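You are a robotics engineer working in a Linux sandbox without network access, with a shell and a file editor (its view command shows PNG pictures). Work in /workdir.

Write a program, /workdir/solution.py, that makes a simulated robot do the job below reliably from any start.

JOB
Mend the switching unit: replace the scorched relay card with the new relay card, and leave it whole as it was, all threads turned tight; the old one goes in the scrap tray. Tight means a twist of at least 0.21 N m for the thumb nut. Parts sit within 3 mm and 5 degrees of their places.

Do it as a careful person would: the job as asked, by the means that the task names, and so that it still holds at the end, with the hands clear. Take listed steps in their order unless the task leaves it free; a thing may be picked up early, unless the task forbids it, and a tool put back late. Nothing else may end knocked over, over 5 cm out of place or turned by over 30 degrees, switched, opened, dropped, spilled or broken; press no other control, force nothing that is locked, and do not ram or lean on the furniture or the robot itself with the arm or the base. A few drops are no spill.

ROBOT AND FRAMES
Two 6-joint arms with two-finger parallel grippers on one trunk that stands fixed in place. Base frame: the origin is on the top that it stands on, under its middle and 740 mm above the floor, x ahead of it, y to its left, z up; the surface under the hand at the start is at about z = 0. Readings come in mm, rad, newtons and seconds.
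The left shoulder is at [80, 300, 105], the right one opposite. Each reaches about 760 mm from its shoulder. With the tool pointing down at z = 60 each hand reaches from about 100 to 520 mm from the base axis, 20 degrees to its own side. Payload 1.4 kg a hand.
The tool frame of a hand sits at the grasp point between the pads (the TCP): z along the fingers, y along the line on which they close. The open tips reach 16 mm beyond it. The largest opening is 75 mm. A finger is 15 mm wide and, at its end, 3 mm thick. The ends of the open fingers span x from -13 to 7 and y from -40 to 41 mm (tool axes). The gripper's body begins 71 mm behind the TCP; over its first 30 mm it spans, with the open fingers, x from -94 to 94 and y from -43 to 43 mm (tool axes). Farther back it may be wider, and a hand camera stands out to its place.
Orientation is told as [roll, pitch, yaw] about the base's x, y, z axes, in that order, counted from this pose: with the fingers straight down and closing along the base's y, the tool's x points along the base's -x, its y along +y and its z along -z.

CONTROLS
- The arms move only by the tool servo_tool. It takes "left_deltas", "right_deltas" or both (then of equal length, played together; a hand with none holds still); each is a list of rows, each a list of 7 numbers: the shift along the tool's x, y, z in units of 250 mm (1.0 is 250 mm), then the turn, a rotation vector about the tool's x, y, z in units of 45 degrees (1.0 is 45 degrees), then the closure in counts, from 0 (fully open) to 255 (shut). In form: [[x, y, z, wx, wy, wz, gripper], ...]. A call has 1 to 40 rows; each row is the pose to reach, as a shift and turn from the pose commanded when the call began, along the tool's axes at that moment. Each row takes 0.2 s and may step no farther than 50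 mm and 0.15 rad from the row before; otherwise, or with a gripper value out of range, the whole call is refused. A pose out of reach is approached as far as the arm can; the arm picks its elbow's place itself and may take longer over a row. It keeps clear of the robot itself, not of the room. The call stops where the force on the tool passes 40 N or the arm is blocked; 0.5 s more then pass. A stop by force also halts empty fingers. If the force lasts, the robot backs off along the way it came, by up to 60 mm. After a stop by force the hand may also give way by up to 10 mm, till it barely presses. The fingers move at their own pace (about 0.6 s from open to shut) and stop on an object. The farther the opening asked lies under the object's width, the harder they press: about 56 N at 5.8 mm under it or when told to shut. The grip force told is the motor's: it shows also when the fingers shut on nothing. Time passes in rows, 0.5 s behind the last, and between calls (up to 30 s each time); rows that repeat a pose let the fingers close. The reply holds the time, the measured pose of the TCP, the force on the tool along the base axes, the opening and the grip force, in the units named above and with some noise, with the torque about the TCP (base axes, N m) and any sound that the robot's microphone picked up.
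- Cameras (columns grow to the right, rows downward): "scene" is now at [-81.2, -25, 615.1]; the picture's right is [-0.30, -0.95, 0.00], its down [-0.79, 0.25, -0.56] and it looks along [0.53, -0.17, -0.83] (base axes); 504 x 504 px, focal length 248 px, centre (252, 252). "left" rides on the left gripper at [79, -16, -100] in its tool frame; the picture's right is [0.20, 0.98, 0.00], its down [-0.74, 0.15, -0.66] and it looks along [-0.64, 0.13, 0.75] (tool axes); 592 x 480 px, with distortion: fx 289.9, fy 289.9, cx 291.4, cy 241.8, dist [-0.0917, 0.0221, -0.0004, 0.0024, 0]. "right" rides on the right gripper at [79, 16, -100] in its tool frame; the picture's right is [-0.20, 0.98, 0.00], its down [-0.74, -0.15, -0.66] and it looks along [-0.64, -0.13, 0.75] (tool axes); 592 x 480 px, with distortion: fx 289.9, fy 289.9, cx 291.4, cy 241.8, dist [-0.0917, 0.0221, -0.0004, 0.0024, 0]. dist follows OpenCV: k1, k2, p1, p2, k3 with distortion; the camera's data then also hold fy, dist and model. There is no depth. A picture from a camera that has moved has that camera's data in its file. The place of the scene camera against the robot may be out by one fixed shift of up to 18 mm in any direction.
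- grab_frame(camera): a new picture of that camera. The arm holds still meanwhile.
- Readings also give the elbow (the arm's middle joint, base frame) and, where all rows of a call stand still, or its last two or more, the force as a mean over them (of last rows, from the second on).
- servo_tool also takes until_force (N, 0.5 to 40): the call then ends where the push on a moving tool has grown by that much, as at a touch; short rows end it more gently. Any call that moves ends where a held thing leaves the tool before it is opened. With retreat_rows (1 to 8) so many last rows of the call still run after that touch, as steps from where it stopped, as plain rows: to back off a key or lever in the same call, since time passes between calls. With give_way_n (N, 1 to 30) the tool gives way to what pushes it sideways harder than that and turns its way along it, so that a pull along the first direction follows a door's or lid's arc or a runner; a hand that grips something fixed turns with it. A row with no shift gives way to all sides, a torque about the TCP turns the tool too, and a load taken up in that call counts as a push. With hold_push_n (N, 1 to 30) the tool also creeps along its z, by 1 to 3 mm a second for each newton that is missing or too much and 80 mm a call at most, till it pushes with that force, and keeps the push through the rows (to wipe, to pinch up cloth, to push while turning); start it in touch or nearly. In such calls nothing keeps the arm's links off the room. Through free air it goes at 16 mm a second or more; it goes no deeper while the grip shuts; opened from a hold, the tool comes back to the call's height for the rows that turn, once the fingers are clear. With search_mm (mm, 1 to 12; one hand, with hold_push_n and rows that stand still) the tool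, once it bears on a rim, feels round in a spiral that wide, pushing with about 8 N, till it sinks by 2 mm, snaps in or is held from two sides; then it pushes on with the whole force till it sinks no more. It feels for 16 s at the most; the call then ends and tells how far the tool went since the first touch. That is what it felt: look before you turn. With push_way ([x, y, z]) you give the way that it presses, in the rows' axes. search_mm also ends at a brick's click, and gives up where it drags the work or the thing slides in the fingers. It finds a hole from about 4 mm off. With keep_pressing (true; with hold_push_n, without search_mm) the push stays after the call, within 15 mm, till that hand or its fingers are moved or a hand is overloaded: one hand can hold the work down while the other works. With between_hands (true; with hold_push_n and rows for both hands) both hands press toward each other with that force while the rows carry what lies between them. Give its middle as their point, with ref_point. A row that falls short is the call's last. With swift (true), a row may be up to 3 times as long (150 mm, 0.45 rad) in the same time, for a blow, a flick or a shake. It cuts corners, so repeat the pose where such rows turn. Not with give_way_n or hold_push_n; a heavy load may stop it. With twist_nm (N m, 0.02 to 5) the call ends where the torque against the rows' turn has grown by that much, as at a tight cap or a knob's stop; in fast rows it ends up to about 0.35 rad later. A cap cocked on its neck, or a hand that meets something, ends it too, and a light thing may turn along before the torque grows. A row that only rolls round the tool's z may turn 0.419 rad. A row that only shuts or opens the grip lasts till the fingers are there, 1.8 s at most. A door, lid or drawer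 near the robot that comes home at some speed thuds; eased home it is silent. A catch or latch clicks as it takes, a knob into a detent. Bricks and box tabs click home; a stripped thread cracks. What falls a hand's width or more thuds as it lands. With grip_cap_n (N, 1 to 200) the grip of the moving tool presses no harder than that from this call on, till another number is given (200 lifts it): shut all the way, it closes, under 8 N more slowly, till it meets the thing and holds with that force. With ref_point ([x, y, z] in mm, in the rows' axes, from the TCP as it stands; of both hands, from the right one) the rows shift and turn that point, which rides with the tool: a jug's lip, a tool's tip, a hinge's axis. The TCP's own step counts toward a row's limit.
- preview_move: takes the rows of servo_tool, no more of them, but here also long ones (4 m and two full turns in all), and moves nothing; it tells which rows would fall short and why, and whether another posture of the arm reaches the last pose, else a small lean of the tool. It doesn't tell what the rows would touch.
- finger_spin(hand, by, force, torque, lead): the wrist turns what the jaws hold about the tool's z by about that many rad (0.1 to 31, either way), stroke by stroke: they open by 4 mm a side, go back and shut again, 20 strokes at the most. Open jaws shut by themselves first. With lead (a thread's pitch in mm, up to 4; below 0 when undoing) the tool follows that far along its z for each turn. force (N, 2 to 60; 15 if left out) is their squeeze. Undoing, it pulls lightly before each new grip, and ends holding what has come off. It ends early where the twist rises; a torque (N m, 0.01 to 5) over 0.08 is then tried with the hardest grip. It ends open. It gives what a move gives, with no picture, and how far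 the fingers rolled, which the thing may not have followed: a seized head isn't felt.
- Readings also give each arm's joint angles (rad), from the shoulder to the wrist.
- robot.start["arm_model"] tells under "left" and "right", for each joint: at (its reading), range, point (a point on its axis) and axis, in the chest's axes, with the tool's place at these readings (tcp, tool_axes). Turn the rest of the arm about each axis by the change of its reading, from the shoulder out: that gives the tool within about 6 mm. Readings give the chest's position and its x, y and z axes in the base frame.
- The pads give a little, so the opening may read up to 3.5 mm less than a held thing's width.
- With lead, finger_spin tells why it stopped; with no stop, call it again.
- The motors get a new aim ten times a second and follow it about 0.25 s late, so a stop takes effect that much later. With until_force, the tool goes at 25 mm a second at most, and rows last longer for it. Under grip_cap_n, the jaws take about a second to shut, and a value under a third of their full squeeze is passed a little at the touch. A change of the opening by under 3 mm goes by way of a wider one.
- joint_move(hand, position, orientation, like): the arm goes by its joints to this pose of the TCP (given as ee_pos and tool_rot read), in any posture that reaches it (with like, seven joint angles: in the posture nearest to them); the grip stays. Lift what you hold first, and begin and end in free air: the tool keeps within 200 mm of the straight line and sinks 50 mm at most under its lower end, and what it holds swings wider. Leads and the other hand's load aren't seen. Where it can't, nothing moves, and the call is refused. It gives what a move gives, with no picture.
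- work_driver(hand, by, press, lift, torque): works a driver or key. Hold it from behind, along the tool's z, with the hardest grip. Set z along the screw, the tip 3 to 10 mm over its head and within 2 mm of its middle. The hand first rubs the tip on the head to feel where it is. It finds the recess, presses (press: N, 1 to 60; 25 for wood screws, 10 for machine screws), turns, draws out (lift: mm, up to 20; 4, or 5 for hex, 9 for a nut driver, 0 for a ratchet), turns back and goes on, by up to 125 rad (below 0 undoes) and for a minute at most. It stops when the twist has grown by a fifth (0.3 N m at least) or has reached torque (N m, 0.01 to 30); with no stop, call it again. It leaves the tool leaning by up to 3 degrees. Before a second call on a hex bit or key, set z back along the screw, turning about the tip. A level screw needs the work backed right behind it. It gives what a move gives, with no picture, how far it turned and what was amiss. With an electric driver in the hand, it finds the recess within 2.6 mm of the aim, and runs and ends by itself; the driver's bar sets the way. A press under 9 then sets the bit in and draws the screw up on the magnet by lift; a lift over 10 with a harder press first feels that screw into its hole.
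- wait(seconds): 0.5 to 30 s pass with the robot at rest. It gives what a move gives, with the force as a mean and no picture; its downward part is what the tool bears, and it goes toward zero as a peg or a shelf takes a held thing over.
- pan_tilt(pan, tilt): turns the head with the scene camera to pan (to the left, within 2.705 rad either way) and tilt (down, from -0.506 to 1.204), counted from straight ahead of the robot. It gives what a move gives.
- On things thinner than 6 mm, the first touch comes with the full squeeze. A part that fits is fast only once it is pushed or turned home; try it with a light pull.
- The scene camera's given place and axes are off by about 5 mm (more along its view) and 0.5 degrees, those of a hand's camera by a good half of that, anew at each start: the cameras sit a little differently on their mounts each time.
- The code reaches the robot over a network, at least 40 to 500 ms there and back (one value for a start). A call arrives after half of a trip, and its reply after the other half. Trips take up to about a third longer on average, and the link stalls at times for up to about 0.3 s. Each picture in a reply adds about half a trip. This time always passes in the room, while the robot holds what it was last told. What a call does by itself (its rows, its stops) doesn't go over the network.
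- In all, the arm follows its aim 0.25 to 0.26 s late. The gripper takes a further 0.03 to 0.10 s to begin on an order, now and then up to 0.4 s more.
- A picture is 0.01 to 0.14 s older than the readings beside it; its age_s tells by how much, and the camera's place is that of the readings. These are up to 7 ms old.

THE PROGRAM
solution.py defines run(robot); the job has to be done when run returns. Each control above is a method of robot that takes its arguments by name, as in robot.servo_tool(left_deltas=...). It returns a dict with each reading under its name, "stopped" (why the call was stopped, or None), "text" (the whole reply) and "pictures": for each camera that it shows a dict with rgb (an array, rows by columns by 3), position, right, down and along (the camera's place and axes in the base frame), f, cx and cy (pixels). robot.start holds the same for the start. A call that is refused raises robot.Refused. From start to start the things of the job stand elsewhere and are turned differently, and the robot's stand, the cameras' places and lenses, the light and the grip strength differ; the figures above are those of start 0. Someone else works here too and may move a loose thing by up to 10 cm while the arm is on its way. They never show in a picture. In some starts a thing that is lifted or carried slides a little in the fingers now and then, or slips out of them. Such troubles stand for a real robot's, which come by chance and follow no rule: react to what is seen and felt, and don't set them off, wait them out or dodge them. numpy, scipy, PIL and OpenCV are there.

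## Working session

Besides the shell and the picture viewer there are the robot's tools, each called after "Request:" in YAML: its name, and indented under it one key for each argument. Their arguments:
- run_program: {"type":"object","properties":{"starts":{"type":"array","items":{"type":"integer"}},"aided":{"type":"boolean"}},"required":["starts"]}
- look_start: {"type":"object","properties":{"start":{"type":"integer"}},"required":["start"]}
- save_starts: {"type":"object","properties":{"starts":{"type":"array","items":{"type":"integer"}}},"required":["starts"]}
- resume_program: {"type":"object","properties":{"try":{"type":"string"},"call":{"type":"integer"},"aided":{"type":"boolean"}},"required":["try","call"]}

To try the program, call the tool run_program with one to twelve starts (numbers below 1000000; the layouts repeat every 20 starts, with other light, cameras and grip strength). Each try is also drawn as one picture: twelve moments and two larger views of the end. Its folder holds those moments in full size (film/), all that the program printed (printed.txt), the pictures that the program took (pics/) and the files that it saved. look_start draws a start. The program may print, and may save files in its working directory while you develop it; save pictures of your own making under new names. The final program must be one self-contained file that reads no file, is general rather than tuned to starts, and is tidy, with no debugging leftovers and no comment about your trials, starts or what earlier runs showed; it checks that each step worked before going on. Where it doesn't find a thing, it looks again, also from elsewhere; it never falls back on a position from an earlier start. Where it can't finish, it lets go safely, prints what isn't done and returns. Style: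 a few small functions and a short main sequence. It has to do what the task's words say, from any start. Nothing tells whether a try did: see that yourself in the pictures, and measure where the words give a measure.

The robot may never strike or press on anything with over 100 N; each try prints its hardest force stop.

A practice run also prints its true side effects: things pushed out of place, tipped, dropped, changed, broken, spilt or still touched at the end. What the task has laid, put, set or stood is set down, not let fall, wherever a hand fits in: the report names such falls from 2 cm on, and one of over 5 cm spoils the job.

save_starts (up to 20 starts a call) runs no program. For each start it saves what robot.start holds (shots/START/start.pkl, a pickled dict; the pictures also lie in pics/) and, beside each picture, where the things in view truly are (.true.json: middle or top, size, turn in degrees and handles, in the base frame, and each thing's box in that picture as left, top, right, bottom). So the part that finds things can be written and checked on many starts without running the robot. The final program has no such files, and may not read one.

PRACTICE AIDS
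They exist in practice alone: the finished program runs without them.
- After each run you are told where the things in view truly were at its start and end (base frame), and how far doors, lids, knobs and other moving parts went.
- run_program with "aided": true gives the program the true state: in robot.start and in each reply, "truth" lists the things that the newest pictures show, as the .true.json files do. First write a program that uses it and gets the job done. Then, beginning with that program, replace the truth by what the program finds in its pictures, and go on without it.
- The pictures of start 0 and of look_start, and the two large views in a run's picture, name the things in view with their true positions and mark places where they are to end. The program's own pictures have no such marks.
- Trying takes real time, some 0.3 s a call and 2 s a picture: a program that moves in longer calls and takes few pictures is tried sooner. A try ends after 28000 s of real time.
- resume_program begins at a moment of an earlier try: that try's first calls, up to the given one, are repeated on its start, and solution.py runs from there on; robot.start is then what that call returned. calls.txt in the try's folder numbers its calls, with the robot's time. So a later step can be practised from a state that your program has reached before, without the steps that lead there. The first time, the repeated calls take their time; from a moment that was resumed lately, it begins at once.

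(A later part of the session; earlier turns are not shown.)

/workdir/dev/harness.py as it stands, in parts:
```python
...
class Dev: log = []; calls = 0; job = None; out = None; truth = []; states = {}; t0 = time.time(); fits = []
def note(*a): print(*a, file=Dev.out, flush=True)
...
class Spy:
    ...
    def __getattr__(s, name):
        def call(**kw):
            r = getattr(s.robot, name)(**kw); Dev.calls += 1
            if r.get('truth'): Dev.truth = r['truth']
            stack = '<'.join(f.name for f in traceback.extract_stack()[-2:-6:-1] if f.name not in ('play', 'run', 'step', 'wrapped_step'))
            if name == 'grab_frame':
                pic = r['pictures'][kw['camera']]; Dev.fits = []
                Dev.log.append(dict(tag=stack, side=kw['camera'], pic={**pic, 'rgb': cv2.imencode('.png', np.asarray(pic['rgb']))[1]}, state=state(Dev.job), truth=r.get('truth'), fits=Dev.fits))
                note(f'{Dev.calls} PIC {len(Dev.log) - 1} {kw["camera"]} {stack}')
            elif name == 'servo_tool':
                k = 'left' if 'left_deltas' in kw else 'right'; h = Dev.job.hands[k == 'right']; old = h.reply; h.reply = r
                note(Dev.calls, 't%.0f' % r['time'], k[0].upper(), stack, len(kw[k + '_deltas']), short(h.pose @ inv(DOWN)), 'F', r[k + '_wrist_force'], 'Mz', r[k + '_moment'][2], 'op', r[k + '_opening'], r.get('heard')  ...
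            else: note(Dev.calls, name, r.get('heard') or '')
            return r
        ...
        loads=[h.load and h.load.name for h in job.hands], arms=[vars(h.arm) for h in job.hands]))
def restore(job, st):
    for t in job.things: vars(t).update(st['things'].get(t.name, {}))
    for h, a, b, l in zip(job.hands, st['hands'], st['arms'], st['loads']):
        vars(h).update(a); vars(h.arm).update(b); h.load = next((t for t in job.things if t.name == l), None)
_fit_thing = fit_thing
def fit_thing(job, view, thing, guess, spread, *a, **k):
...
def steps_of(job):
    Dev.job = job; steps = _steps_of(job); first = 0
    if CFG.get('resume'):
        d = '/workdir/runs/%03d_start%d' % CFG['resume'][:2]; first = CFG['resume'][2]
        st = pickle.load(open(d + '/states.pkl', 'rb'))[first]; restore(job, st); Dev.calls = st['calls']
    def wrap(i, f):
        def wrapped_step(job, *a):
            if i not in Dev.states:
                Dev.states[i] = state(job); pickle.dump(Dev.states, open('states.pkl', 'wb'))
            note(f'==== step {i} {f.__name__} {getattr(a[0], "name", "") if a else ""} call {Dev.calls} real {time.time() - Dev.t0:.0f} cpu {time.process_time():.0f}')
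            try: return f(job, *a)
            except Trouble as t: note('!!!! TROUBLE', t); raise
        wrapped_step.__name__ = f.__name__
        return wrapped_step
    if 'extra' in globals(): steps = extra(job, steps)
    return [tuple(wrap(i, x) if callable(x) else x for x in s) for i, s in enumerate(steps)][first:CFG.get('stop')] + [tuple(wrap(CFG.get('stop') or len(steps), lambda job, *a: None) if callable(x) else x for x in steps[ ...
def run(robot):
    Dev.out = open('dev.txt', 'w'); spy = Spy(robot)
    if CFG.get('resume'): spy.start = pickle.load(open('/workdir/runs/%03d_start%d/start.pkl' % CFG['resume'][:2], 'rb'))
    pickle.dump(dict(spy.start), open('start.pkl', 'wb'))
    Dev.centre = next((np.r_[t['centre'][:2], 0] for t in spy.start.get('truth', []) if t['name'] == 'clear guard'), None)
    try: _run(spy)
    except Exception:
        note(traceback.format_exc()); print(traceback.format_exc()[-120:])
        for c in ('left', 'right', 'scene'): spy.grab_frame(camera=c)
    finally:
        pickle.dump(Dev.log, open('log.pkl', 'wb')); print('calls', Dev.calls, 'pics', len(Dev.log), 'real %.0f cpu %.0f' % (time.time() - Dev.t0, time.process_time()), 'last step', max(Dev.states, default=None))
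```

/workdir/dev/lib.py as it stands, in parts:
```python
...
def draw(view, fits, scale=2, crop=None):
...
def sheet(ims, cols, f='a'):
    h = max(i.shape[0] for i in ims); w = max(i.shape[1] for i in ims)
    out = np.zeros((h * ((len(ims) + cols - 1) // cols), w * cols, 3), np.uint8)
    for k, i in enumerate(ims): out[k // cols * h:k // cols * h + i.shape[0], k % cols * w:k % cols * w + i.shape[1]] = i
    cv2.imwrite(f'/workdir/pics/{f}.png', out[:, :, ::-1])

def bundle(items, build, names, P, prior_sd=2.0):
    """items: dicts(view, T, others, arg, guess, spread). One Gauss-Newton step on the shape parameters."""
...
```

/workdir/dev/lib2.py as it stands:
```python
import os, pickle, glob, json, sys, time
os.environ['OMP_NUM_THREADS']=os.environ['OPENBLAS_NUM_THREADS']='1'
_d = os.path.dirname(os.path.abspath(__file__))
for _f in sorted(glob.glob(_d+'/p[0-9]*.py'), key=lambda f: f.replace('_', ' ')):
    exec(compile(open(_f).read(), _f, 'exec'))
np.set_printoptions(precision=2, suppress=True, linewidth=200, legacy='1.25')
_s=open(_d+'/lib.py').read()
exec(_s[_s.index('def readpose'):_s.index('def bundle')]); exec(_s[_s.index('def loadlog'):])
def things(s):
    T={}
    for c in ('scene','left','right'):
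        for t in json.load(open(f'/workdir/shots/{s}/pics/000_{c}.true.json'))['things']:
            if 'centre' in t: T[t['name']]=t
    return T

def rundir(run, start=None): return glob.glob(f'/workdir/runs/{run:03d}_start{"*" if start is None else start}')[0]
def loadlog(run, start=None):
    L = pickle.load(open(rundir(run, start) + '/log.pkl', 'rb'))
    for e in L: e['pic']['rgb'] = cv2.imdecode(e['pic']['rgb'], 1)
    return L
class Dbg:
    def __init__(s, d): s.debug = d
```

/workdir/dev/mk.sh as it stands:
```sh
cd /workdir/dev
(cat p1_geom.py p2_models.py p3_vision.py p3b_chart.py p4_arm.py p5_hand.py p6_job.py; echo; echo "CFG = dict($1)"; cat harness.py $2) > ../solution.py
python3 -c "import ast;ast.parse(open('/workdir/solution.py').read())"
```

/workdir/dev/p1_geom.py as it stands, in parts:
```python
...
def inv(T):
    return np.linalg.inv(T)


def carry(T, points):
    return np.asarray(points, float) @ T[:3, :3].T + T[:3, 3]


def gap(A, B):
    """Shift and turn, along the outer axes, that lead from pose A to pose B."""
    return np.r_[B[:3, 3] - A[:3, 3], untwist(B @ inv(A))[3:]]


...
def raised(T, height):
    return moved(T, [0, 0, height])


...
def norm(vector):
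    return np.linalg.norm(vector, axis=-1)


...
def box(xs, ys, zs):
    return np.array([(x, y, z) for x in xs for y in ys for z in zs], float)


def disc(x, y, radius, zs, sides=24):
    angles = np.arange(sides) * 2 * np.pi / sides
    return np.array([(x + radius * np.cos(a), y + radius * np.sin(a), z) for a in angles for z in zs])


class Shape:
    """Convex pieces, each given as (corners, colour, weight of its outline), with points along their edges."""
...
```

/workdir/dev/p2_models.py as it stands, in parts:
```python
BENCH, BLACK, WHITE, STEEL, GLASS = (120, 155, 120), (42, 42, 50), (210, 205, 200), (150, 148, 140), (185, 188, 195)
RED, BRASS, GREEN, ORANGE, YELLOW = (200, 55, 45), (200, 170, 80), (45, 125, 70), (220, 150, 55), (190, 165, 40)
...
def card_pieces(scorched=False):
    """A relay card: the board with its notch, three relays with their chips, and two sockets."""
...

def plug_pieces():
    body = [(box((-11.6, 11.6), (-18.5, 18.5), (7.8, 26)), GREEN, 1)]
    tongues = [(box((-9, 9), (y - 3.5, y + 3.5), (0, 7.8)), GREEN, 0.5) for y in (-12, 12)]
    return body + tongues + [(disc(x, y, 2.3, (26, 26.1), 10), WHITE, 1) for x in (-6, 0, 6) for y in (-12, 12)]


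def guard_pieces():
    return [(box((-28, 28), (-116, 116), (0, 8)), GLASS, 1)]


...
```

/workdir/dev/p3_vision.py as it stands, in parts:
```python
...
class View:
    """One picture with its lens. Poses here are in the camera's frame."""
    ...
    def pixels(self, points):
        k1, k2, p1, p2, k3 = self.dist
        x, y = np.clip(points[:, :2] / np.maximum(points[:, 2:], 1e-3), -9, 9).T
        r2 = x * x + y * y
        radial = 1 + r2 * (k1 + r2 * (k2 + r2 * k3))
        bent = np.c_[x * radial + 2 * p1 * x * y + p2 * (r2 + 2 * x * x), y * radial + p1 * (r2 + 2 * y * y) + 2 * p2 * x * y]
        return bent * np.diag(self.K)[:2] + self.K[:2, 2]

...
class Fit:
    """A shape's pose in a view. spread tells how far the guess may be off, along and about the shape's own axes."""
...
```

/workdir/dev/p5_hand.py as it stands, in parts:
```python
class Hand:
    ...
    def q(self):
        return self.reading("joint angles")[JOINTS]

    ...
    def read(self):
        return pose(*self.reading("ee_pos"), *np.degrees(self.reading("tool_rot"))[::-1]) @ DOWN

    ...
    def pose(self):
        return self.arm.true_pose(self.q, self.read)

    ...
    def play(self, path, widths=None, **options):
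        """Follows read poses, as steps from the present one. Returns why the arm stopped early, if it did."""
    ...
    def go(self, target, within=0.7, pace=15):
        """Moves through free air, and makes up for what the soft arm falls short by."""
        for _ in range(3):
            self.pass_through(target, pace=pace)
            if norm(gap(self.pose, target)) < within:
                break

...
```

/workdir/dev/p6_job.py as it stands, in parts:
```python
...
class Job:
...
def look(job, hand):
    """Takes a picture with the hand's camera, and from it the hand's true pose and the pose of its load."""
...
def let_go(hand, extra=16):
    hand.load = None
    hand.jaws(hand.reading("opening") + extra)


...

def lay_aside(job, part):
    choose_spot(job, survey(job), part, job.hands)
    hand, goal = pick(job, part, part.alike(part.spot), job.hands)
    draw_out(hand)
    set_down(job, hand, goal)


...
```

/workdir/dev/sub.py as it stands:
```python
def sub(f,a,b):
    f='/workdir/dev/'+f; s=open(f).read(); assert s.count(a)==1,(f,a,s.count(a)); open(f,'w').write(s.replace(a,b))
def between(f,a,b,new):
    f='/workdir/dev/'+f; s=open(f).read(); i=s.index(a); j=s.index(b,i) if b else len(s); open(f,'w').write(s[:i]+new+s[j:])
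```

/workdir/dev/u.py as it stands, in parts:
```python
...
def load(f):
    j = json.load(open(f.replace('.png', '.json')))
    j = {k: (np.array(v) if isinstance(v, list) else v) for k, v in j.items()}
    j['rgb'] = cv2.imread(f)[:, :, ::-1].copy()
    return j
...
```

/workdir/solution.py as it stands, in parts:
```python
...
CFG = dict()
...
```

```bash
cd /workdir/dev; cat > t17.py <<'E'
from lib2 import *
ims=[]
for s,i in ((26,50),(38,55)):
    L=loadlog(13,s); v=View(L[i]['pic'])
    ims+=[draw(v,[],4,(210,130,370,270)),draw(v,[Dbg(L[i]['fits'][0])],4,(210,130,370,270))]
sheet(ims,2)
E
python3 t17.py; cat > t18.py <<'E'
from lib2 import *
# movements of things that were not held
for d in sorted(glob.glob('/workdir/runs/%s_*'%sys.argv[1])):
    L=pickle.load(open(d+'/log.pkl','rb')); last={}
    for i,e in enumerate(L):
        for t in e['truth']:
            if 'centre' not in t or t['name'] in('thumb nut','link plug'): continue
            n=t['name']; c=np.array(t['centre'])
            if n in last and c[2]<25+(n=='leaflet')*200 and abs(last[n][1][2]-c[2])<8 and norm(c-last[n][1])>1.5: print(d[-7:],n,last[n][0],i,e['tag'],c-last[n][1],t['yaw']-last[n][2])
            last[n]=(i,c,t['yaw'])
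E
python3 t18.py 013; cd ..; grep -A9 "step 12" runs/013_start28/dev.txt | sed 's/  */ /g' | cut -c1-150;  grep -A6 "step 12" runs/013_start29/dev.txt | sed 's/  */ /g' | cut -c1-150; grep -h "out of reach" runs/013*/dev.txt | sed 's/  */ /g' | cut -d' ' -f3,6-12 | cut -c1-16 | sort | uniq -c
```

```text
start25 leaflet 15 16 look<set_down<unscrew [2. 1. 0.] 1.0
start28 clear guard 56 57 look<pick<put_in [ 5. 53.  0.] 0.0
start28 clear guard 57 58 look<pick<put_in [ 3. 39.  0.] 0.0
start29 clear guard 59 60 look<pick<put_in [-78.  38.   0.] 0.0
==== step 12 put_in guard call 295 real 402 cpu 43
296 t579 L move<pass_through<travel 6 [234.7 140.9 120.6 0.2 -0.3 -90.3] F [4.3, -4.1, 1.5] Mz -0.06 op 74.9 
297 t580 L move<pass_through<go 4 [232.5 142.2 67.4 -0.2 -0.1 -90.4] F [1.1, 0.2, 0.9] Mz -0.01 op 74.9 
298 PIC 57 left look<pick<put_in
 unit q0.93 n252 innov [ 0.3 0.2 -0.1 -0.1 0. 0. ]
 guard q0.60 n161 [-110.2 -19.4 -1.4 -0.3 0.2 -0.5] d [ 3.8 0.6 -0. -0.3 0.3 -0.1] err [ -0.2 -52.4 -1.4] true yaw 0.0 tilt 0
299 t583 L move<pass_through<go 3 [236.4 141.9 27.7 -0.2 -0.3 -89.9] F [-1.0, 0.9, 0.0] Mz -0.02 op 74.9 
300 PIC 58 left look<pick<put_in
 unit q0.89 n141 innov [-0.2 -0.1 -0.4 0.1 0.2 -0.1]
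 guard q0.62 n140 [-106.9 -19.6 -0.8 -0.5 0.3 -0.4] d [ 3.2 -0.2 0.6 -0.2 0. 0.1] err [ 0.1 -91.5 -0.8] true yaw 0.0 tilt 0
==== step 12 put_in guard call 313 real 406 cpu 48
314 t608 R move<pass_through<rest 19 [ 280.2 -361.9 172.7 0.2 -0.2 -15.3] F [-3.8, 3.2, -4.5] Mz -0.04 op 38.8 
315 t613 L move<pass_through<travel 20 [173.6 56.4 122.7 -0.5 -0.2 -89.9] F [-0.6, 4.7, -2.1] Mz 0.08 op 74.9 
316 t615 L move<pass_through<go 4 [175.2 52.1 66.6 -0.2 -0.6 -90.7] F [-0.1, 0.2, 1.6] Mz 0.04 op 74.9 
317 t616 L move<pass_through<go 1 [175.3 57.1 62.3 -0.2 0.2 -90.6] F [0.2, -1.3, 0.8] Mz 0.01 op 74.9 
318 PIC 60 left look<pick<put_in
 unit q0.98 n294 innov [-0.5 0.7 -0.4 0. 0.2 -0. ]
      1 L [113. 48.6 56.
      1 L [114.3 12.1 62
      2 L [195.2 239.3 6
      1 L [195.3 239.3 6
      3 L [195.5 239.5 6
      1 R [ 148.7 -217.8
      1 R [ 149.4 -218.6
      2 R [ 149.4 -219. 
      4 R [ 149.6 -218.7
      1 R [114.3 -1. 64.
```

View /workdir/pics/a.png

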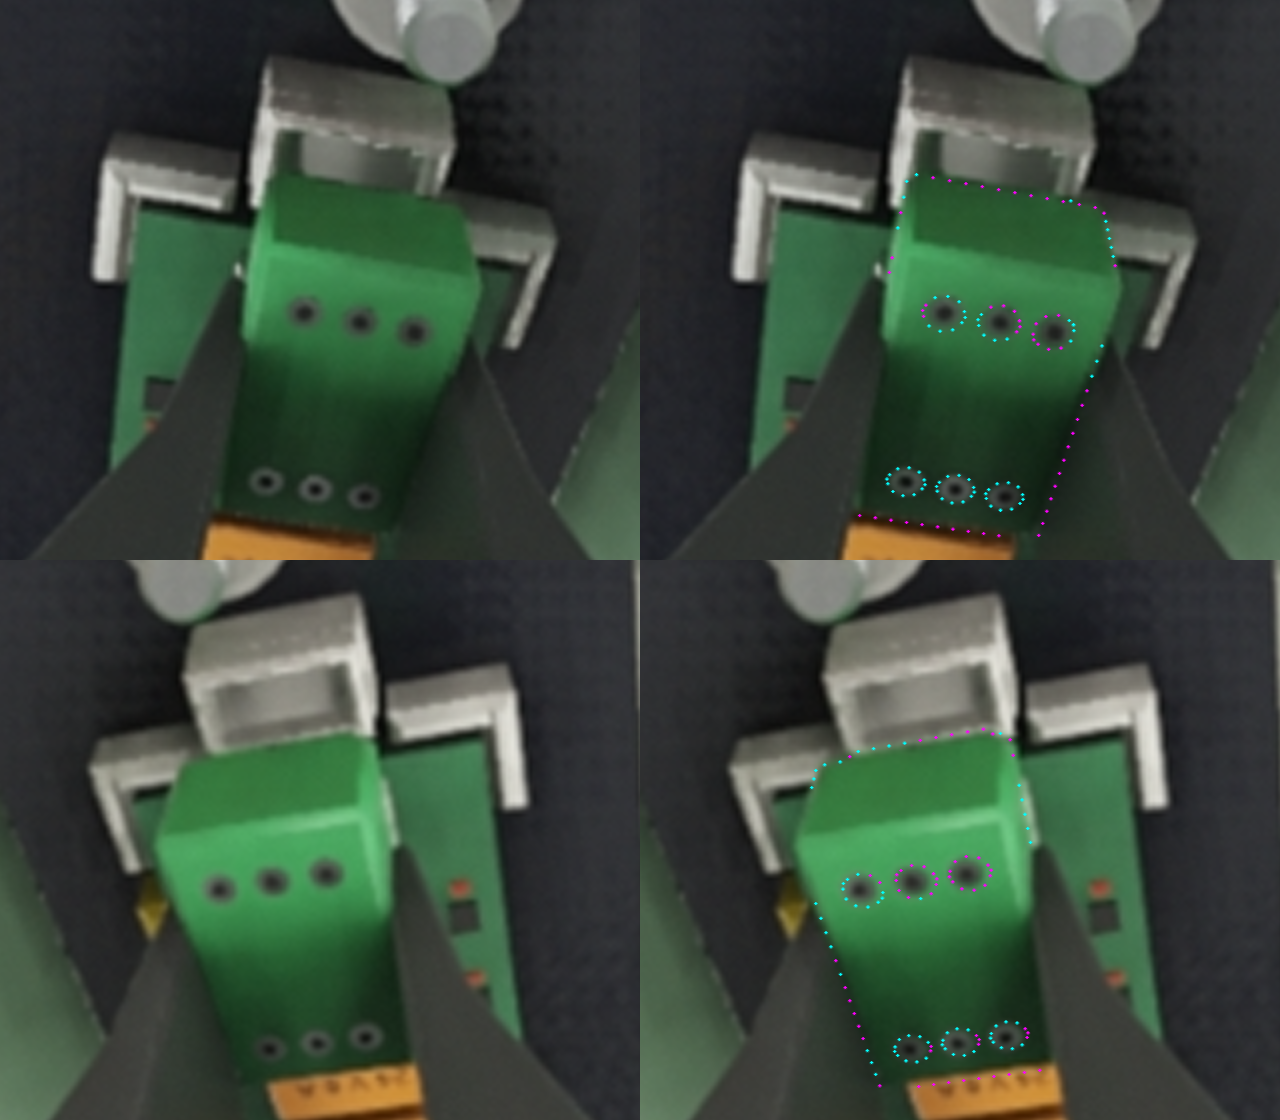

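```bash
cd /workdir/dev; python3 - <<'E'
from sub import *
sub('harness.py',"""[first]; restore(job, st)""","""[first] if 'pic' not in CFG else pickle.load(open(d + '/log.pkl', 'rb'))[CFG['pic']]['state']; restore(job, st)""")
sub('harness.py',"""    Dev.out = open('dev.txt', 'w'); spy = Spy(robot)
""","""    Dev.out = open('dev.txt', 'w'); spy = Spy(robot)
    if 'any' in CFG: CFG.update(min(CFG['any'], key=lambda c: abs(c['t'] - robot.start['time'])))
""")
E
cat > e6.py <<'E'

def search_test(job, part):
    hand = next(h for h in job.hands if h.load)
    look(job, hand)
    down = hand.pose[:3, :3].T @ [0, 0, -1]
    hand.play([hand.read] * 2, search_mm=4, hold_push_n=8, push_way=list(down))
    note(hand.reply['text'][:500])
    look(job, hand)
    hand.play([hand.read] * 2)
    let_go(hand)
    hand.go(raised(hand.pose, 25), within=5)
    look(job, hand)
def extra(job, steps):
    return [(search_test, job.nuts[0])]
E
sh mk.sh "any=[dict(t=689,resume=(13,23,0),pic=78),dict(t=649,resume=(13,31,0),pic=71),dict(t=459,resume=(13,33,0),pic=44)]" e6.py
```

```text
(no output)
```

Request:
resume_program:
  try: "013_start23"
  call: 419
  aided: true

```text
start 23: the program ran to its end; ended at 696 s after 7 calls; force stops 0; side effects: none; picture: runs/014_start23/film.png
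truly, at the start (base frame, mm): relay card middle [271.0, 212.0, 13.0], turned 8.0 degrees; clear guard middle [338.0, 58.0, 68.0], turned -90.0 degrees; link plug middle [338.0, 110.0, 50.0], turned -90.0 degrees; thumb nut middle [338.0, 156.0, 79.0], turned -90.0 degrees; link plug middle [338.0, 6.0, 50.0], turned -90.0 degrees; thumb nut middle [338.0, -40.0, 79.0], turned -90.0 degrees; scorched relay card middle [338.0, 58.0, 41.0], turned -90.0 degrees; scrap tray top [247.0, -194.0, 4.0], turned -95.0 degrees; scrap tray middle [247.0, -194.0, 15.0], turned -95.0 degrees; leaflet middle [568.0, 3.0, 133.0], turned -75.0 degrees
truly, at the end (base frame, mm): relay card middle [339.0, 58.0, 41.0], turned -90.0 degrees; clear guard middle [337.0, 59.0, 68.0], turned -90.0 degrees; link plug middle [338.0, 110.0, 50.0], turned -90.0 degrees; thumb nut middle [338.0, 156.0, 79.0], turned -18.0 degrees; link plug middle [338.0, 6.0, 50.0], turned -90.0 degrees; thumb nut middle [338.0, -40.0, 86.0], turned 64.0 degrees; scorched relay card middle [247.0, -194.0, 15.0], turned -96.0 degrees; scrap tray top [247.0, -194.0, 4.0], turned -95.0 degrees; scrap tray middle [247.0, -194.0, 15.0], turned -95.0 degrees; leaflet middle [568.0, 3.0, 133.0], turned -75.0 degrees
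calls 426 pics 3 real 284 cpu 2 last step 1
```

Request:
resume_program:
  try: "013_start31"
  call: 352
  aided: true

```text
start 31: the program ran to its end; ended at 673 s after 8 calls; force stops 0; side effects: none; picture: runs/015_start31/film.png
truly, at the start (base frame, mm): relay card middle [206.0, 112.0, 18.0], turned -163.0 degrees; clear guard middle [238.0, -92.0, 68.0], turned -90.0 degrees; link plug middle [238.0, -40.0, 50.0], turned -90.0 degrees; thumb nut middle [238.0, 6.0, 79.0], turned -90.0 degrees; link plug middle [238.0, -144.0, 50.0], turned -90.0 degrees; thumb nut middle [238.0, -190.0, 79.0], turned -90.0 degrees; scorched relay card middle [238.0, -92.0, 41.0], turned -90.0 degrees; scrap tray top [309.0, -384.0, 4.0], turned -71.0 degrees; scrap tray middle [309.0, -384.0, 15.0], turned -71.0 degrees; leaflet middle [476.0, -29.0, 133.0], turned -75.0 degrees
truly, at the end (base frame, mm): relay card middle [238.0, -92.0, 41.0], turned -90.0 degrees; clear guard middle [238.0, -93.0, 68.0], turned -90.0 degrees; link plug middle [238.0, -40.0, 50.0], turned -90.0 degrees; thumb nut middle [238.0, 6.0, 86.0], turned 161.0 degrees; link plug middle [238.0, -144.0, 50.0], turned -90.0 degrees; thumb nut middle [251.0, -276.0, 8.0], turned -174.0 degrees; scorched relay card middle [309.0, -386.0, 15.0], turned 108.0 degrees; scrap tray top [309.0, -384.0, 4.0], turned -71.0 degrees; scrap tray middle [309.0, -384.0, 15.0], turned -71.0 degrees; leaflet middle [476.0, -29.0, 133.0], turned -75.0 degrees
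calls 360 pics 3 real 269 cpu 2 last step 1
```

Request:
resume_program:
  try: "013_start33"
  call: 262
  aided: true

```text
start 33: the program ran to its end; ended at 482 s after 9 calls; force stops 0; side effects: none; picture: runs/016_start33/film.png
truly, at the start (base frame, mm): relay card middle [277.0, 339.0, 17.0], turned 153.0 degrees; clear guard middle [338.0, 8.0, 68.0], turned -90.0 degrees; link plug middle [338.0, 60.0, 50.0], turned -90.0 degrees; thumb nut middle [338.0, 106.0, 79.0], turned -90.0 degrees; link plug middle [338.0, -44.0, 50.0], turned -90.0 degrees; thumb nut middle [338.0, -90.0, 79.0], turned -90.0 degrees; scorched relay card middle [338.0, 8.0, 41.0], turned -90.0 degrees; scrap tray top [404.0, -255.0, 4.0], turned -83.0 degrees; scrap tray middle [404.0, -255.0, 15.0], turned -83.0 degrees; leaflet middle [610.0, -33.0, 133.0], turned -96.0 degrees
truly, at the end (base frame, mm): relay card middle [333.0, 9.0, 44.0], turned -91.0 degrees; clear guard middle [223.0, 5.0, 4.0], turned -90.0 degrees; link plug middle [151.0, 64.0, 13.0], turned -90.0 degrees; thumb nut middle [224.0, 173.0, 8.0], turned -8.0 degrees; link plug middle [151.0, -43.0, 13.0], turned -90.0 degrees; thumb nut middle [225.0, -163.0, 8.0], turned -23.0 degrees; scorched relay card middle [405.0, -256.0, 15.0], turned 96.0 degrees; scrap tray top [404.0, -255.0, 4.0], turned -83.0 degrees; scrap tray middle [404.0, -255.0, 15.0], turned -83.0 degrees; leaflet middle [610.0, -33.0, 133.0], turned -96.0 degrees
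calls 271 pics 3 real 202 cpu 3 last step 1
```

```bash
cd /workdir; cat runs/01[456]*/dev.txt | grep -v "unit q\|PIC\|^left\|^right\|^time" | sed 's/  */ /g' | cut -c1-330
```

```text
==== step 0 search_test left thumb nut call 419 real 278 cpu 1
 right thumb nut q0.87 n87 [ -0.3 -98.6 84.6 -0.9 0.7 146.2] d [ 0. 0.1 -0.1 -0.1 -0.3 -0. ] err [ 0.6 0.4 -1.3] true yaw 152.0 tilt 3
421 t693 R search_test 2 [349.3 -43.3 94.9 -0.8 0.1 146.6] F [6.5, 8.4, 5.0] Mz -0.11 op 28.6 stopped in row 2 (right hand): it sank and bears again, or is held from two sides; the commanded pose is now the measured one
 right thumb nut q0.84 n84 [ -1.5 -95.9 78.2 -0.6 2.4 146.6] d [-0.5 0.4 0.8 -0.1 -0.1 -0. ] err [-1.8 2.2 -0.7] true yaw 154.0 tilt 0
423 t694 R search_test 2 [350.4 -45.1 94.5 -0.6 0.1 146.4] F [2.7, 2.2, 3.3] Mz -0.07 op 28.6 
424 t695 R jaws<let_go<search_test 1 [350.6 -45.4 94.4 -0.6 0.1 146.3] F [0.7, 1.7, 1.5] Mz 0.01 op 44.3 
425 t696 R move<pass_through<go 2 [350.9 -45. 117. -0.6 0.2 146.2] F [-2.6, -2.4, -1.6] Mz 0.03 op 44.3 
==== step 1 <lambda> left thumb nut call 426 real 284 cpu 2
==== step 0 search_test left thumb nut call 352 real 251 cpu 1
 left thumb nut q0.85 n73 [ -0.1 98.5 82.4 0.3 0.3 168.8] d [ 0. -0. 0. -0. -0. -0.] err [ 0.9 0.6 -2.5] true yaw 259.0 tilt 1
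354 t667 L search_test 2 [248.8 15.9 92.3 -0.5 2.7 48.4] F [1.4, -0.5, 13.5] Mz 0.05 op 27.1 
 left thumb nut q0.88 n74 [ 1.4 98.7 74.5 1.3 -0.2 168.4] d [ 0.5 0.7 1.4 0.8 -0.6 0. ] err [ 1.5 0.9 -4.4] true yaw 251.0 tilt 0
356 t669 L search_test 2 [248.4 16. 92.7 -0.4 2.9 48.5] F [0.0, 2.6, 11.9] Mz -0.01 op 27.1 
357 t670 L jaws<let_go<search_test 1 [253.1 13. 85.2 -0.6 2.3 48.4] F [1.6, -2.1, 9.7] Mz -0.01 op 42.9 
358 t672 L move<pass_through<go 2 [255.3 13.7 94.4 0.1 1.6 48.5] F [-3.7, 4.2, -2.2] Mz 0.05 op 42.9 
359 t673 L move<pass_through<go 2 [255.2 13.2 107.4 -0.5 1.8 48.4] F [0.6, 0.1, -2.8] Mz -0.03 op 42.9 
==== step 1 <lambda> left thumb nut call 360 real 269 cpu 2
==== step 0 search_test left thumb nut call 262 real 186 cpu 1
 new relay card q0.81 n374 [-2.3 0.2 34.5 -0.4 0.3 0.1] d [-0.1 -0.1 0.1 -0.2 0.3 -0.1] err [ 0.8 -0.7 -1.2] true yaw 0.0 tilt 1
264 t476 L search_test 2 [347.7 6.7 63.9 -1.9 2.4 0.2] F [-3.9, 0.1, 8.0] Mz -0.03 op 51.9 
 new relay card q0.80 n370 [-4. 2. 34. -1.5 2.2 -0.4] d [-0.8 0. 0.5 0.1 1.9 -0. ] err [ 1.4 1.3 -1.7] true yaw 0.0 tilt 4
266 t478 L search_test 2 [347. 5.5 65.4 -2.3 2.5 0.1] F [-1.5, -1.1, 9.3] Mz -0.05 op 51.9 
267 t479 L jaws<let_go<search_test 1 [349. 6.5 63. -2.7 2.7 0.2] F [-3.2, 1.0, 5.4] Mz -0.03 op 67.9 
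268 t480 L move<pass_through<go 2 [349.3 11. 69.4 -0.3 3.7 0.3] F [-7.0, 6.6, -3.7] Mz 0.02 op 68.1 
269 t481 L move<pass_through<go 2 [351. 10.1 79.4 -1.3 2.8 0.3] F [-2.3, 0.5, -1.7] Mz 0.01 op 68.1 
270 t482 L move<pass_through<go 1 [350.6 6.7 88.4 -2.7 2.3 0.1] F [0.4, -1.0, -1.0] Mz 0.01 op 68.1 
==== step 1 <lambda> left thumb nut call 271 real 202 cpu 3
```

```bash
cd /workdir; for d in runs/011* runs/013*; do sed -n '/step 10/,/step 12/p' $d/dev.txt | grep "move<press_home" | sed 's/.*F \[//; s/Mz.*op//' | tr '\n' '|'; done; echo; cd dev; cat >> lib2.py <<'E'
import copy
_h=open(_d+'/harness.py').read(); exec(_h[_h.index('def restore'):_h.index('_fit_thing =')])
def short(T): return np.r_[T[:3, 3], Rotation.from_matrix(T[:3, :3]).as_euler('xyz', degrees=True)]
class Fake:
    Refused = KeyError
    def __init__(s, d): s.start = pickle.load(open(d + '/start.pkl', 'rb'))
    def grab_frame(s, camera): return {'pictures': {camera: s.pic}}
def replay(run, start):
    d = rundir(run, start); fake = Fake(d); job = Job(fake); L = loadlog(run, start)
    def at(i):
        e = L[i]; restore(job, copy.deepcopy(e['state'])); fake.pic = e['pic']
        return job.hands[e['side'] == 'right']
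    return job, L, at
E
cat > t19.py <<'E'
from lib2 import *
items=[]
for s in (20,21,23,26,28,29,31,34,36,38):
    job,L,at=replay(13,s); n=0
    for i,e in enumerate(L[:-3]):
        if e['side']=='scene' or not ('lay_aside' in e['tag'] or 'put_in' in e['tag']): continue
        hand=at(i)
        p=min(job.plugs,key=lambda p:norm(p.pose[:3,3]-hand.pose[:3,3]))
        if norm(p.pose[:2,3]-hand.pose[:2,3])>15 or job.guard.pose[2,3]>50 or (hand.load and hand.load is not p): continue
        n+=1
        if n%3: continue
        v=look(job,hand)
        items.append(dict(view=v,guess=inv(v.place)@p.pose,held=bool(hand.load),others=[(t.name,inv(v.place)@t.pose) for t in job.things if t is not p],s=s,i=i))
pickle.dump(items,open('/tmp/plugs.pkl','wb')); print(len(items))
ims=[]
for it in items[::3][:24]:
    c=it['view'].pixels(carry(it['guess'],[[0,0,13]]))[0].astype(int).clip(70,400)
    ims.append(draw(it['view'],[],1.5,(c[0]-70,c[1]-70,c[0]+70,c[1]+70)))
sheet(ims,6)
E
python3 t19.py; sed -n '/def bundle/,/def loadlog/p' lib.py
```

```text
2.6, -4.3, 8.5]  22.9 snap |3.4, -2.7, 8.9]  23.2 snap |1.9, 1.4, 9.7]  23.5 snap |1.5, -4.2, 5.0]  22.7 snap |-1.7, -0.7, 6.9]  23.0 snap |5.9, -3.9, 9.4]  23.3 snap |3.7, 4.3, 10.3]  22.9 snap |2.5, 2.5, 11.4]  22.8 snap |2.7, -3.2, 1.7]  23.0 snap |6.8, 8.2, 8.5]  23.2 snap |2.0, -3.5, 5.6]  23.4 snap |2.5, 2.5, 6.0]  22.9 snap |4.8, -3.3, 8.3]  23.0 snap |3.5, -1.7, 6.4]  23.2 snap |1.9, -3.3, 6.3]  23.2 snap |3.2, 3.9, 6.9]  23.2 snap |2.3, 2.2, 7.8]  22.9 snap |0.8, 2.8, 9.4]  22.9 snap |2.8, -3.4, 8.2]  22.7 snap |0.6, -0.1, 1.4]  23.2 snap |1.8, -2.7, 7.0]  22.9 snap |1.8, 0.3, 6.8]  23.0 snap |3.8, -5.7, 6.6]  23.4 snap |
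65
def bundle(items, build, names, P, prior_sd=2.0):
    """items: dicts(view, T, others, arg, guess, spread). One Gauss-Newton step on the shape parameters."""
    H = np.eye(len(names)) / prior_sd ** 2; b = np.zeros(len(names)); allr = []
    cache = {}; groups = {}; blocks = {}
    for it in items:
        key = repr(it.get('arg'))
        if key not in cache:
            pcs = build(P, it.get('arg')); sh = Shape(pcs, clear=it.get('clear', False))
            # marks as combinations of corners
            W = []
            offs = np.cumsum([0] + [len(c) for c, _, _ in pcs])
            for m in sh.marks:
                c = pcs[int(m[12])][0]; d = c - m[:3]; t = d @ m[3:6]; on = norm(d - t[:, None] * m[3:6]) < 1e-4
                i = np.where(on, t, 1e9).argmin(); j = np.where(on, t, -1e9).argmax()
                W.append((offs[int(m[12])] + i, offs[int(m[12])] + j, -t[i] / (t[j] - t[i])))
            W = np.array(W); i, j, a = W[:, 0].astype(int), W[:, 1].astype(int), W[:, 2:3]
            dM = []
            for n in names:
                dc = (np.vstack([c for c, _, _ in build({**P, n: P[n] + .01}, it.get('arg'))]) - sh.corners) / .01
                dM.append(dc[i] * (1 - a) + dc[j] * a)
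            from scipy.spatial import cKDTree
            cache[key] = sh, np.array(dM), cKDTree(sh.marks[:, :3])
        sh, dM, tree = cache[key]
        v = it['view']
        f = Fit(v, sh, it['T'], it['spread'], it['others'], searches=it.pop('searches', 0)); it['fit'] = f
        if f.quality < it.get('minq', .3): continue
        T = f.pose
        if 'group' in it: T = groups.setdefault(it['group'], dict(T=T, n=0))['T']
        pts, pix, nrm, step, w = expected_edges(v, sh, T, it['others'])
        off, found = nearest_edges(edge_strength(v, pix, nrm, step, 5))
        idx = tree.query(pts)[1]
        Jp = np.array([np.sum((v.pixels(carry(T, pts + .01 * d[idx])) - pix) * nrm, 1) for d in dM]).T / .01
        Jc = np.array([np.sum((v.pixels(carry(T @ twist(d), pts)) - pix) * nrm, 1) for d in .01 * np.eye(6)]).T / .01
        t = w * found / (1 + (off / it.get('scale', 1.0)) ** 2)
        S = np.diag(1 / np.array(it['spread'], float) ** 2)
        e = untwist(inv(T) @ it['guess']) if 'guess' in it else np.zeros(6)
        key = it.get('group', id(it))
        blk = blocks.setdefault(key, [S.copy(), 0, S @ e, []])
        blk[0] += Jc.T * t @ Jc; blk[1] += Jc.T * t @ Jp; blk[2] += Jc.T * t @ off; blk[3].append(it)
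        H += Jp.T * t @ Jp; b += Jp.T * t @ off
        it['T'] = T; allr.append(f.quality)
    for A, B, g, _ in blocks.values():
        H -= B.T @ np.linalg.solve(A, B); b -= B.T @ np.linalg.solve(A, g)
    d = np.linalg.solve(H, b)
    for A, B, g, its in blocks.values():
        for it in its: it['T'] = it['T'] @ twist(np.linalg.solve(A, g - B @ d))
    for n, x in zip(names, d): P[n] = float(P[n] + x)
    return np.mean(allr), len(allr), np.sqrt(np.diag(np.linalg.inv(H)))
def savepar(names):
    f = _d + '/par.json'; j = json.load(open(f)) if os.path.exists(f) else {}
    j.update({n: round(PAR[n], 3) for n in names}); json.dump(j, open(f, 'w'))
def loadlog(run):
```

View /workdir/pics/a.png

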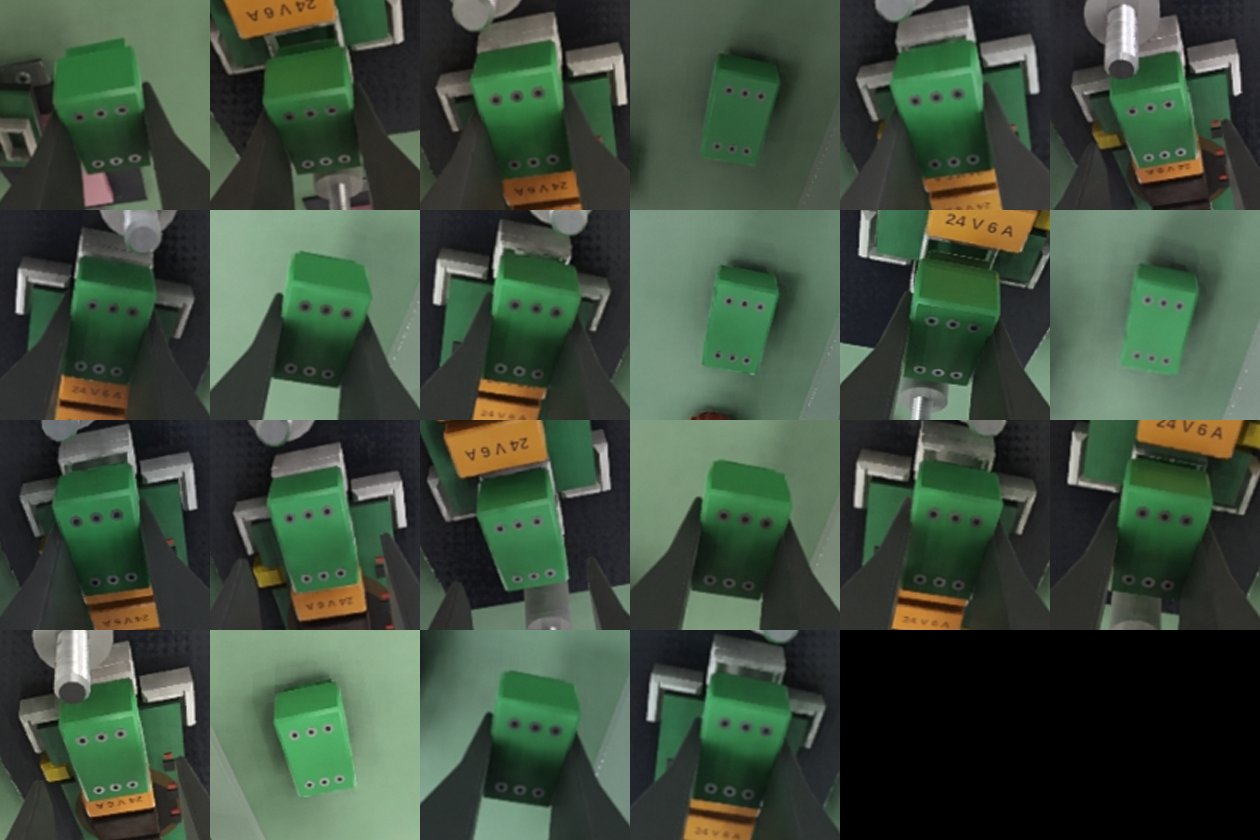

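```bash
cd /workdir/dev; cat > t20.py <<'E'
from lib2 import *
exec(_s[_s.index('def bundle'):_s.index('def savepar')]) if False else None
s=open('lib.py').read(); exec(s[s.index('def bundle'):s.index('def savepar')])
items=pickle.load(open('/tmp/plugs.pkl','rb'))
job=Job(Fake(rundir(13,20))); sh={t.name:t.shape for t in job.things}
for it in items:
    it['others']=[(sh[n],T) for n,T in it['others']]+it['view'].foreground; it['T']=it['guess']; it['spread']=[1.5,1.5,1,1.5,1.5,1.5]
def build(P,arg=None,grey=(115,118,115),green=GREEN):
    x,y,z0,z1,c=P['x'],P['y'],P['z0'],P['z1'],P['c']
    body=np.vstack([box((-x+c*(k!=0),x-c*(k!=0)),(-y+c*(k!=1),y-c*(k!=1)),(z0+c*(k!=2),z1-c*(k!=2))) for k in range(3)])
    tongues = [(box((-9, 9), (y - 3.5, y + 3.5), (0, 7.8)), green, 0.5) for y in (-12, 12)]
    return [(body,green,1)]+tongues+[(disc(a, b, P['r'], (26, 26.1), 10), grey, 1) for a in (-6, 0, 6) for b in (-12, 12)]
def ev(name,pcs):
    S=Shape(pcs); F=[Fit(it['view'],S,it['guess'],it['spread'],it['others'],2) for it in items]; q=np.array([f.quality for f in F])
    print(name,q.mean().round(3),np.sort(q)[:6],np.mean([f.count for f in F]).round())
P=dict(x=12,y=19,z0=7.3,z1=26,c=1.5,r=2.2)
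ev('old',plug_pieces()); ev('new',build(P))
for k in range(4): print(bundle(items,build,['x','y','z0','c','r'],P)[0],P)
ev('fit',build(P)); ev('g140',build(P,grey=(135,138,135))); ev('g100',build(P,grey=(100,102,100))); ev('dark',build(P,green=(42,112,60)))
E
python3 t20.py
```

```text
old 0.787 [0.47 0.5  0.55 0.58 0.6  0.61] 106.0
new 0.842 [0.65 0.7  0.72 0.72 0.72 0.73] 109.0
0.8413171328221284 {'x': 11.850375791345936, 'y': 19.03048598338431, 'z0': 6.919420697801859, 'z1': 26, 'c': 1.5379374937582486, 'r': 2.0475626598354095}
0.8681413445883162 {'x': 11.782828179570332, 'y': 19.077517333607563, 'z0': 6.750635137807851, 'z1': 26, 'c': 1.5551447020533489, 'r': 2.040035907846616}
0.8754290159952809 {'x': 11.741377674584458, 'y': 19.095051834375088, 'z0': 6.66913173406644, 'z1': 26, 'c': 1.558335171770981, 'r': 2.0394296944819468}
0.8811204562496531 {'x': 11.718680091059205, 'y': 19.097180309880798, 'z0': 6.623014440706876, 'z1': 26, 'c': 1.5505862409334017, 'r': 2.039473732816583}
fit 0.874 [0.68 0.74 0.76 0.76 0.76 0.76] 114.0
g140 0.884 [0.68 0.74 0.76 0.76 0.77 0.78] 116.0
g100 0.851 [0.61 0.63 0.63 0.68 0.69 0.71] 112.0
dark 0.865 [0.63 0.65 0.69 0.71 0.71 0.71] 113.0
```

```bash
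cd /workdir/dev; python3 - <<'E'
from sub import *
sub('p1_geom.py','''def disc(''','''def bevelled(xs, ys, zs, bevel):
    spans = np.array([xs, ys, zs], float)
    return np.vstack([box(*spans + np.outer(1 - full, [bevel, -bevel])) for full in np.eye(3)])


def disc(''')
between('p2_models.py','def plug_pieces','def guard_pieces','''def plug_pieces():
    body = [(bevelled((-11.75, 11.75), (-19.1, 19.1), (6.5, 26), 1.5), GREEN, 1)]
    tongues = [(box((-9, 9), (y - 3.5, y + 3.5), (0, 6.5)), GREEN, 0.5) for y in (-12, 12)]
    return body + tongues + [(disc(x, y, 2.05, (26, 26.1), 10), STEEL, 1) for x in (-6, 0, 6) for y in (-12, 12)]


''')
E
cat > t19.py <<'E'
from lib2 import *
items=[]
for s in (20,21,23,26,28,29,31,33,34,36,38):
    job,L,at=replay(13,s); n=0
    for i,e in enumerate(L[:-3]):
        if e['side']=='scene' or not ('put_in' in e['tag']): continue
        hand=at(i); p=job.new_card
        if norm(p.pose[:2,3]-hand.pose[:2,3])>15 or job.guard.pose[2,3]>50 or (hand.load and hand.load is not p): continue
        n+=1
        if n in (1,5,6): continue
        v=look(job,hand)
        items.append(dict(view=v,guess=inv(v.place)@p.pose,held=bool(hand.load),others=[(t.name,inv(v.place)@t.pose) for t in job.things if t is not p],s=s,i=i))
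pickle.dump(items,open('/tmp/cards.pkl','wb')); print(len(items))
ims=[]; sh={t.name:t.shape for t in job.things}
for it in items[1::9][:6]:
    c=it['view'].pixels(carry(it['guess'],[[0,0,13]]))[0].astype(int).clip(110,370)
    f=Fit(it['view'],job.new_card.shape,it['guess'],[1.5]*6,[(sh[n],T) for n,T in it['others']]+it['view'].foreground)
    ims.append(draw(it['view'],[f],2.2,(c[0]-110,c[1]-110,c[0]+110,c[1]+90)))
sheet(ims,3)
E
python3 t19.py
```

```text
46
```

View /workdir/pics/a.png

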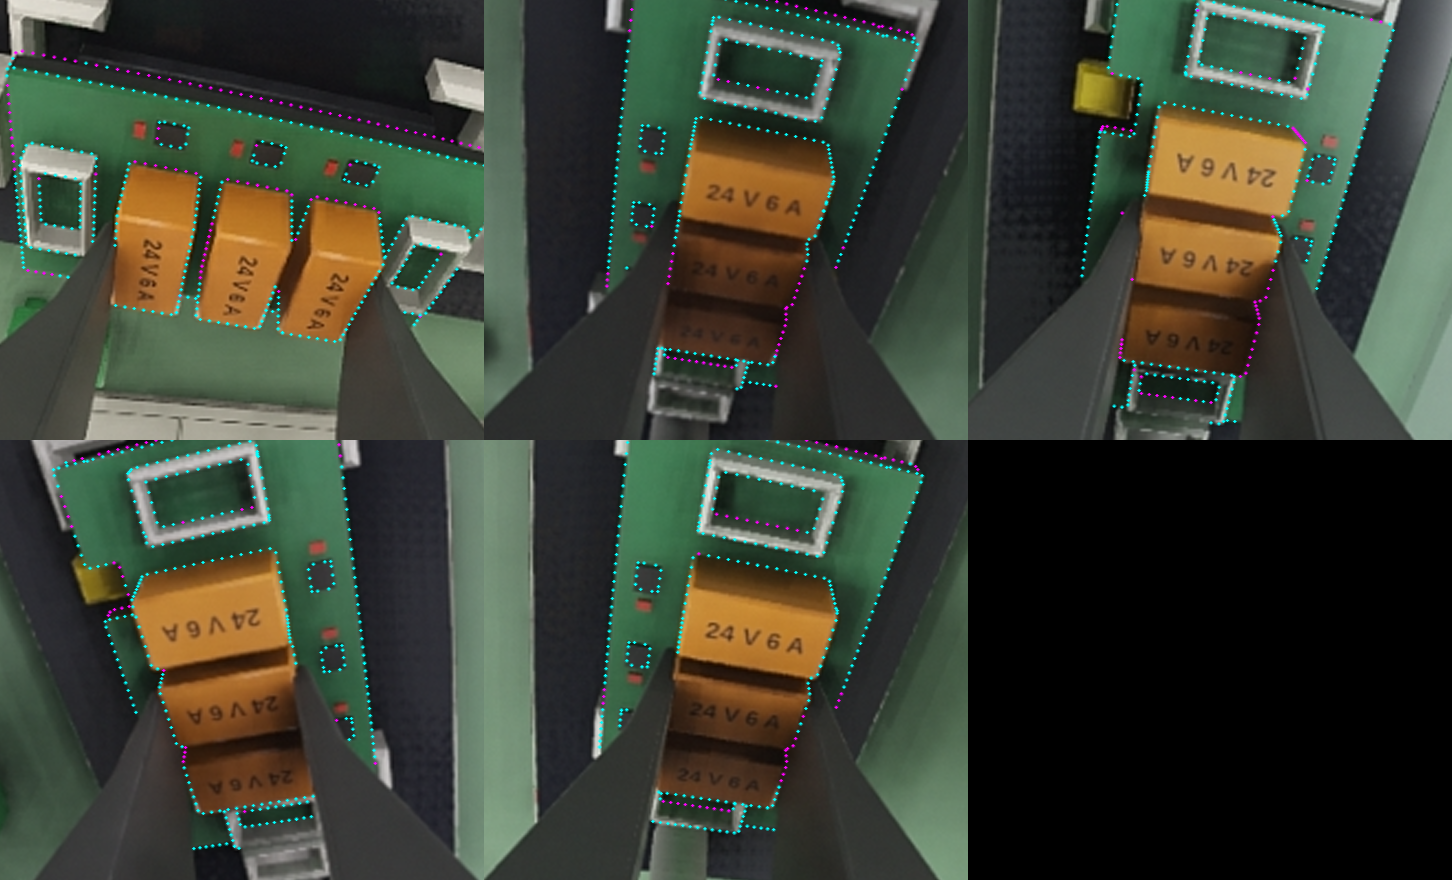

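```bash
cd /workdir/dev; cat > t21.py <<'E'
from lib2 import *
s=open('lib.py').read(); exec(s[s.index('def bundle'):s.index('def savepar')])
items=pickle.load(open('/tmp/cards.pkl','rb'))
job=Job(Fake(rundir(13,20))); sh={t.name:t.shape for t in job.things}
for it in items:
    it['others']=[(sh[n],T) for n,T in it['others']]+it['view'].foreground; it['T']=it['guess']; it['spread']=[1.5,1.5,1,1.5,1.5,1.5]
def build(P,arg=None):
    g=lambda k:P[k]
    pieces = [(box(xs, ys, zs), colour, 1) for zs, colour in (((g('zb'), g('zg')), (30,35,35)), ((g('zg'), 7.3), GREEN))
              for xs, ys in (((-g('x'), 20.2), (-50.1, 50.1)), ((20.2, g('x')), (-50.1, -30.2)), ((20.2, g('x')), (-18, 50.1)))]
    for y in (-g('ry'), 0, g('ry')):
        pieces += [(bevelled((g('r0'), g('r1')), (y - g('rw'), y + g('rw')), (7.3, g('rz')),g('c')), ORANGE, 1),
                   (box((g('c0'), g('c1')), (y - 2.4, y + 3.2), (7.3, g('cz'))), BLACK, 1)]
    for e in (-1,1):
        a,b,w,t=g('s0'),g('s1'),g('sw'),g('st')
        pieces += [(box(xs, e*np.array(ys), (7.3, g('sz'))), WHITE, 1) for xs, ys in
                   (((-w, w), (a, a+t)), ((-w, w), (b-t, b)), ((-w, t-w), (a, b)), ((w-t, w), (a, b)))]
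    return pieces
def ev(name,pcs):
    S=Shape(pcs); F=[Fit(it['view'],S,it['guess'],it['spread'],it['others'],2) for it in items]; q=np.array([f.quality for f in F])
    print(name,q.mean().round(3),np.sort(q)[:6],np.mean([f.count for f in F]).round(), np.mean([gap(it['view'].place@it['guess'],it['view'].place@f.pose) for it,f in zip(items,F)],0))
P=dict(zb=0,zg=5.9,x=27.2,ry=19.1,r0=-12,r1=16,rw=7.3,rz=22.5,c=.8,c0=-22.7,c1=-18,cz=8,s0=33.2,s1=47,sw=12,st=1.9,sz=13.3)
ev('old',card_pieces()); ev('new',build(P))
for k in range(5): print(bundle(items,build,list(P),P)[0])
print({k:round(v,2) for k,v in P.items()}); ev('fit',build(P))
E
python3 t21.py
```

```text
old 0.794 [0.67 0.68 0.7  0.72 0.72 0.72] 309.0 [-0.09  0.14 -0.02 -0.02 -0.03 -0.02]
new 0.821 [0.67 0.69 0.73 0.74 0.74 0.77] 307.0 [-0.1   0.18  0.12 -0.12 -0.   -0.02]
0.8206056418568657
0.8475284336645137
0.846213807125599
0.8455588672451463
0.8445932590797003
{'zb': 0.71, 'zg': 5.79, 'x': 27.16, 'ry': 19.09, 'r0': -12.06, 'r1': 16.1, 'rw': 7.45, 'rz': 23.25, 'c': 0.86, 'c0': -22.9, 'c1': -17.94, 'cz': 8.22, 's0': 33.24, 's1': 47.0, 'sw': 11.96, 'st': 1.73, 'sz': 13.44}
fit 0.845 [0.67 0.72 0.73 0.76 0.79 0.8 ] 311.0 [-0.1   0.18 -0.07 -0.01  0.03 -0.  ]
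```

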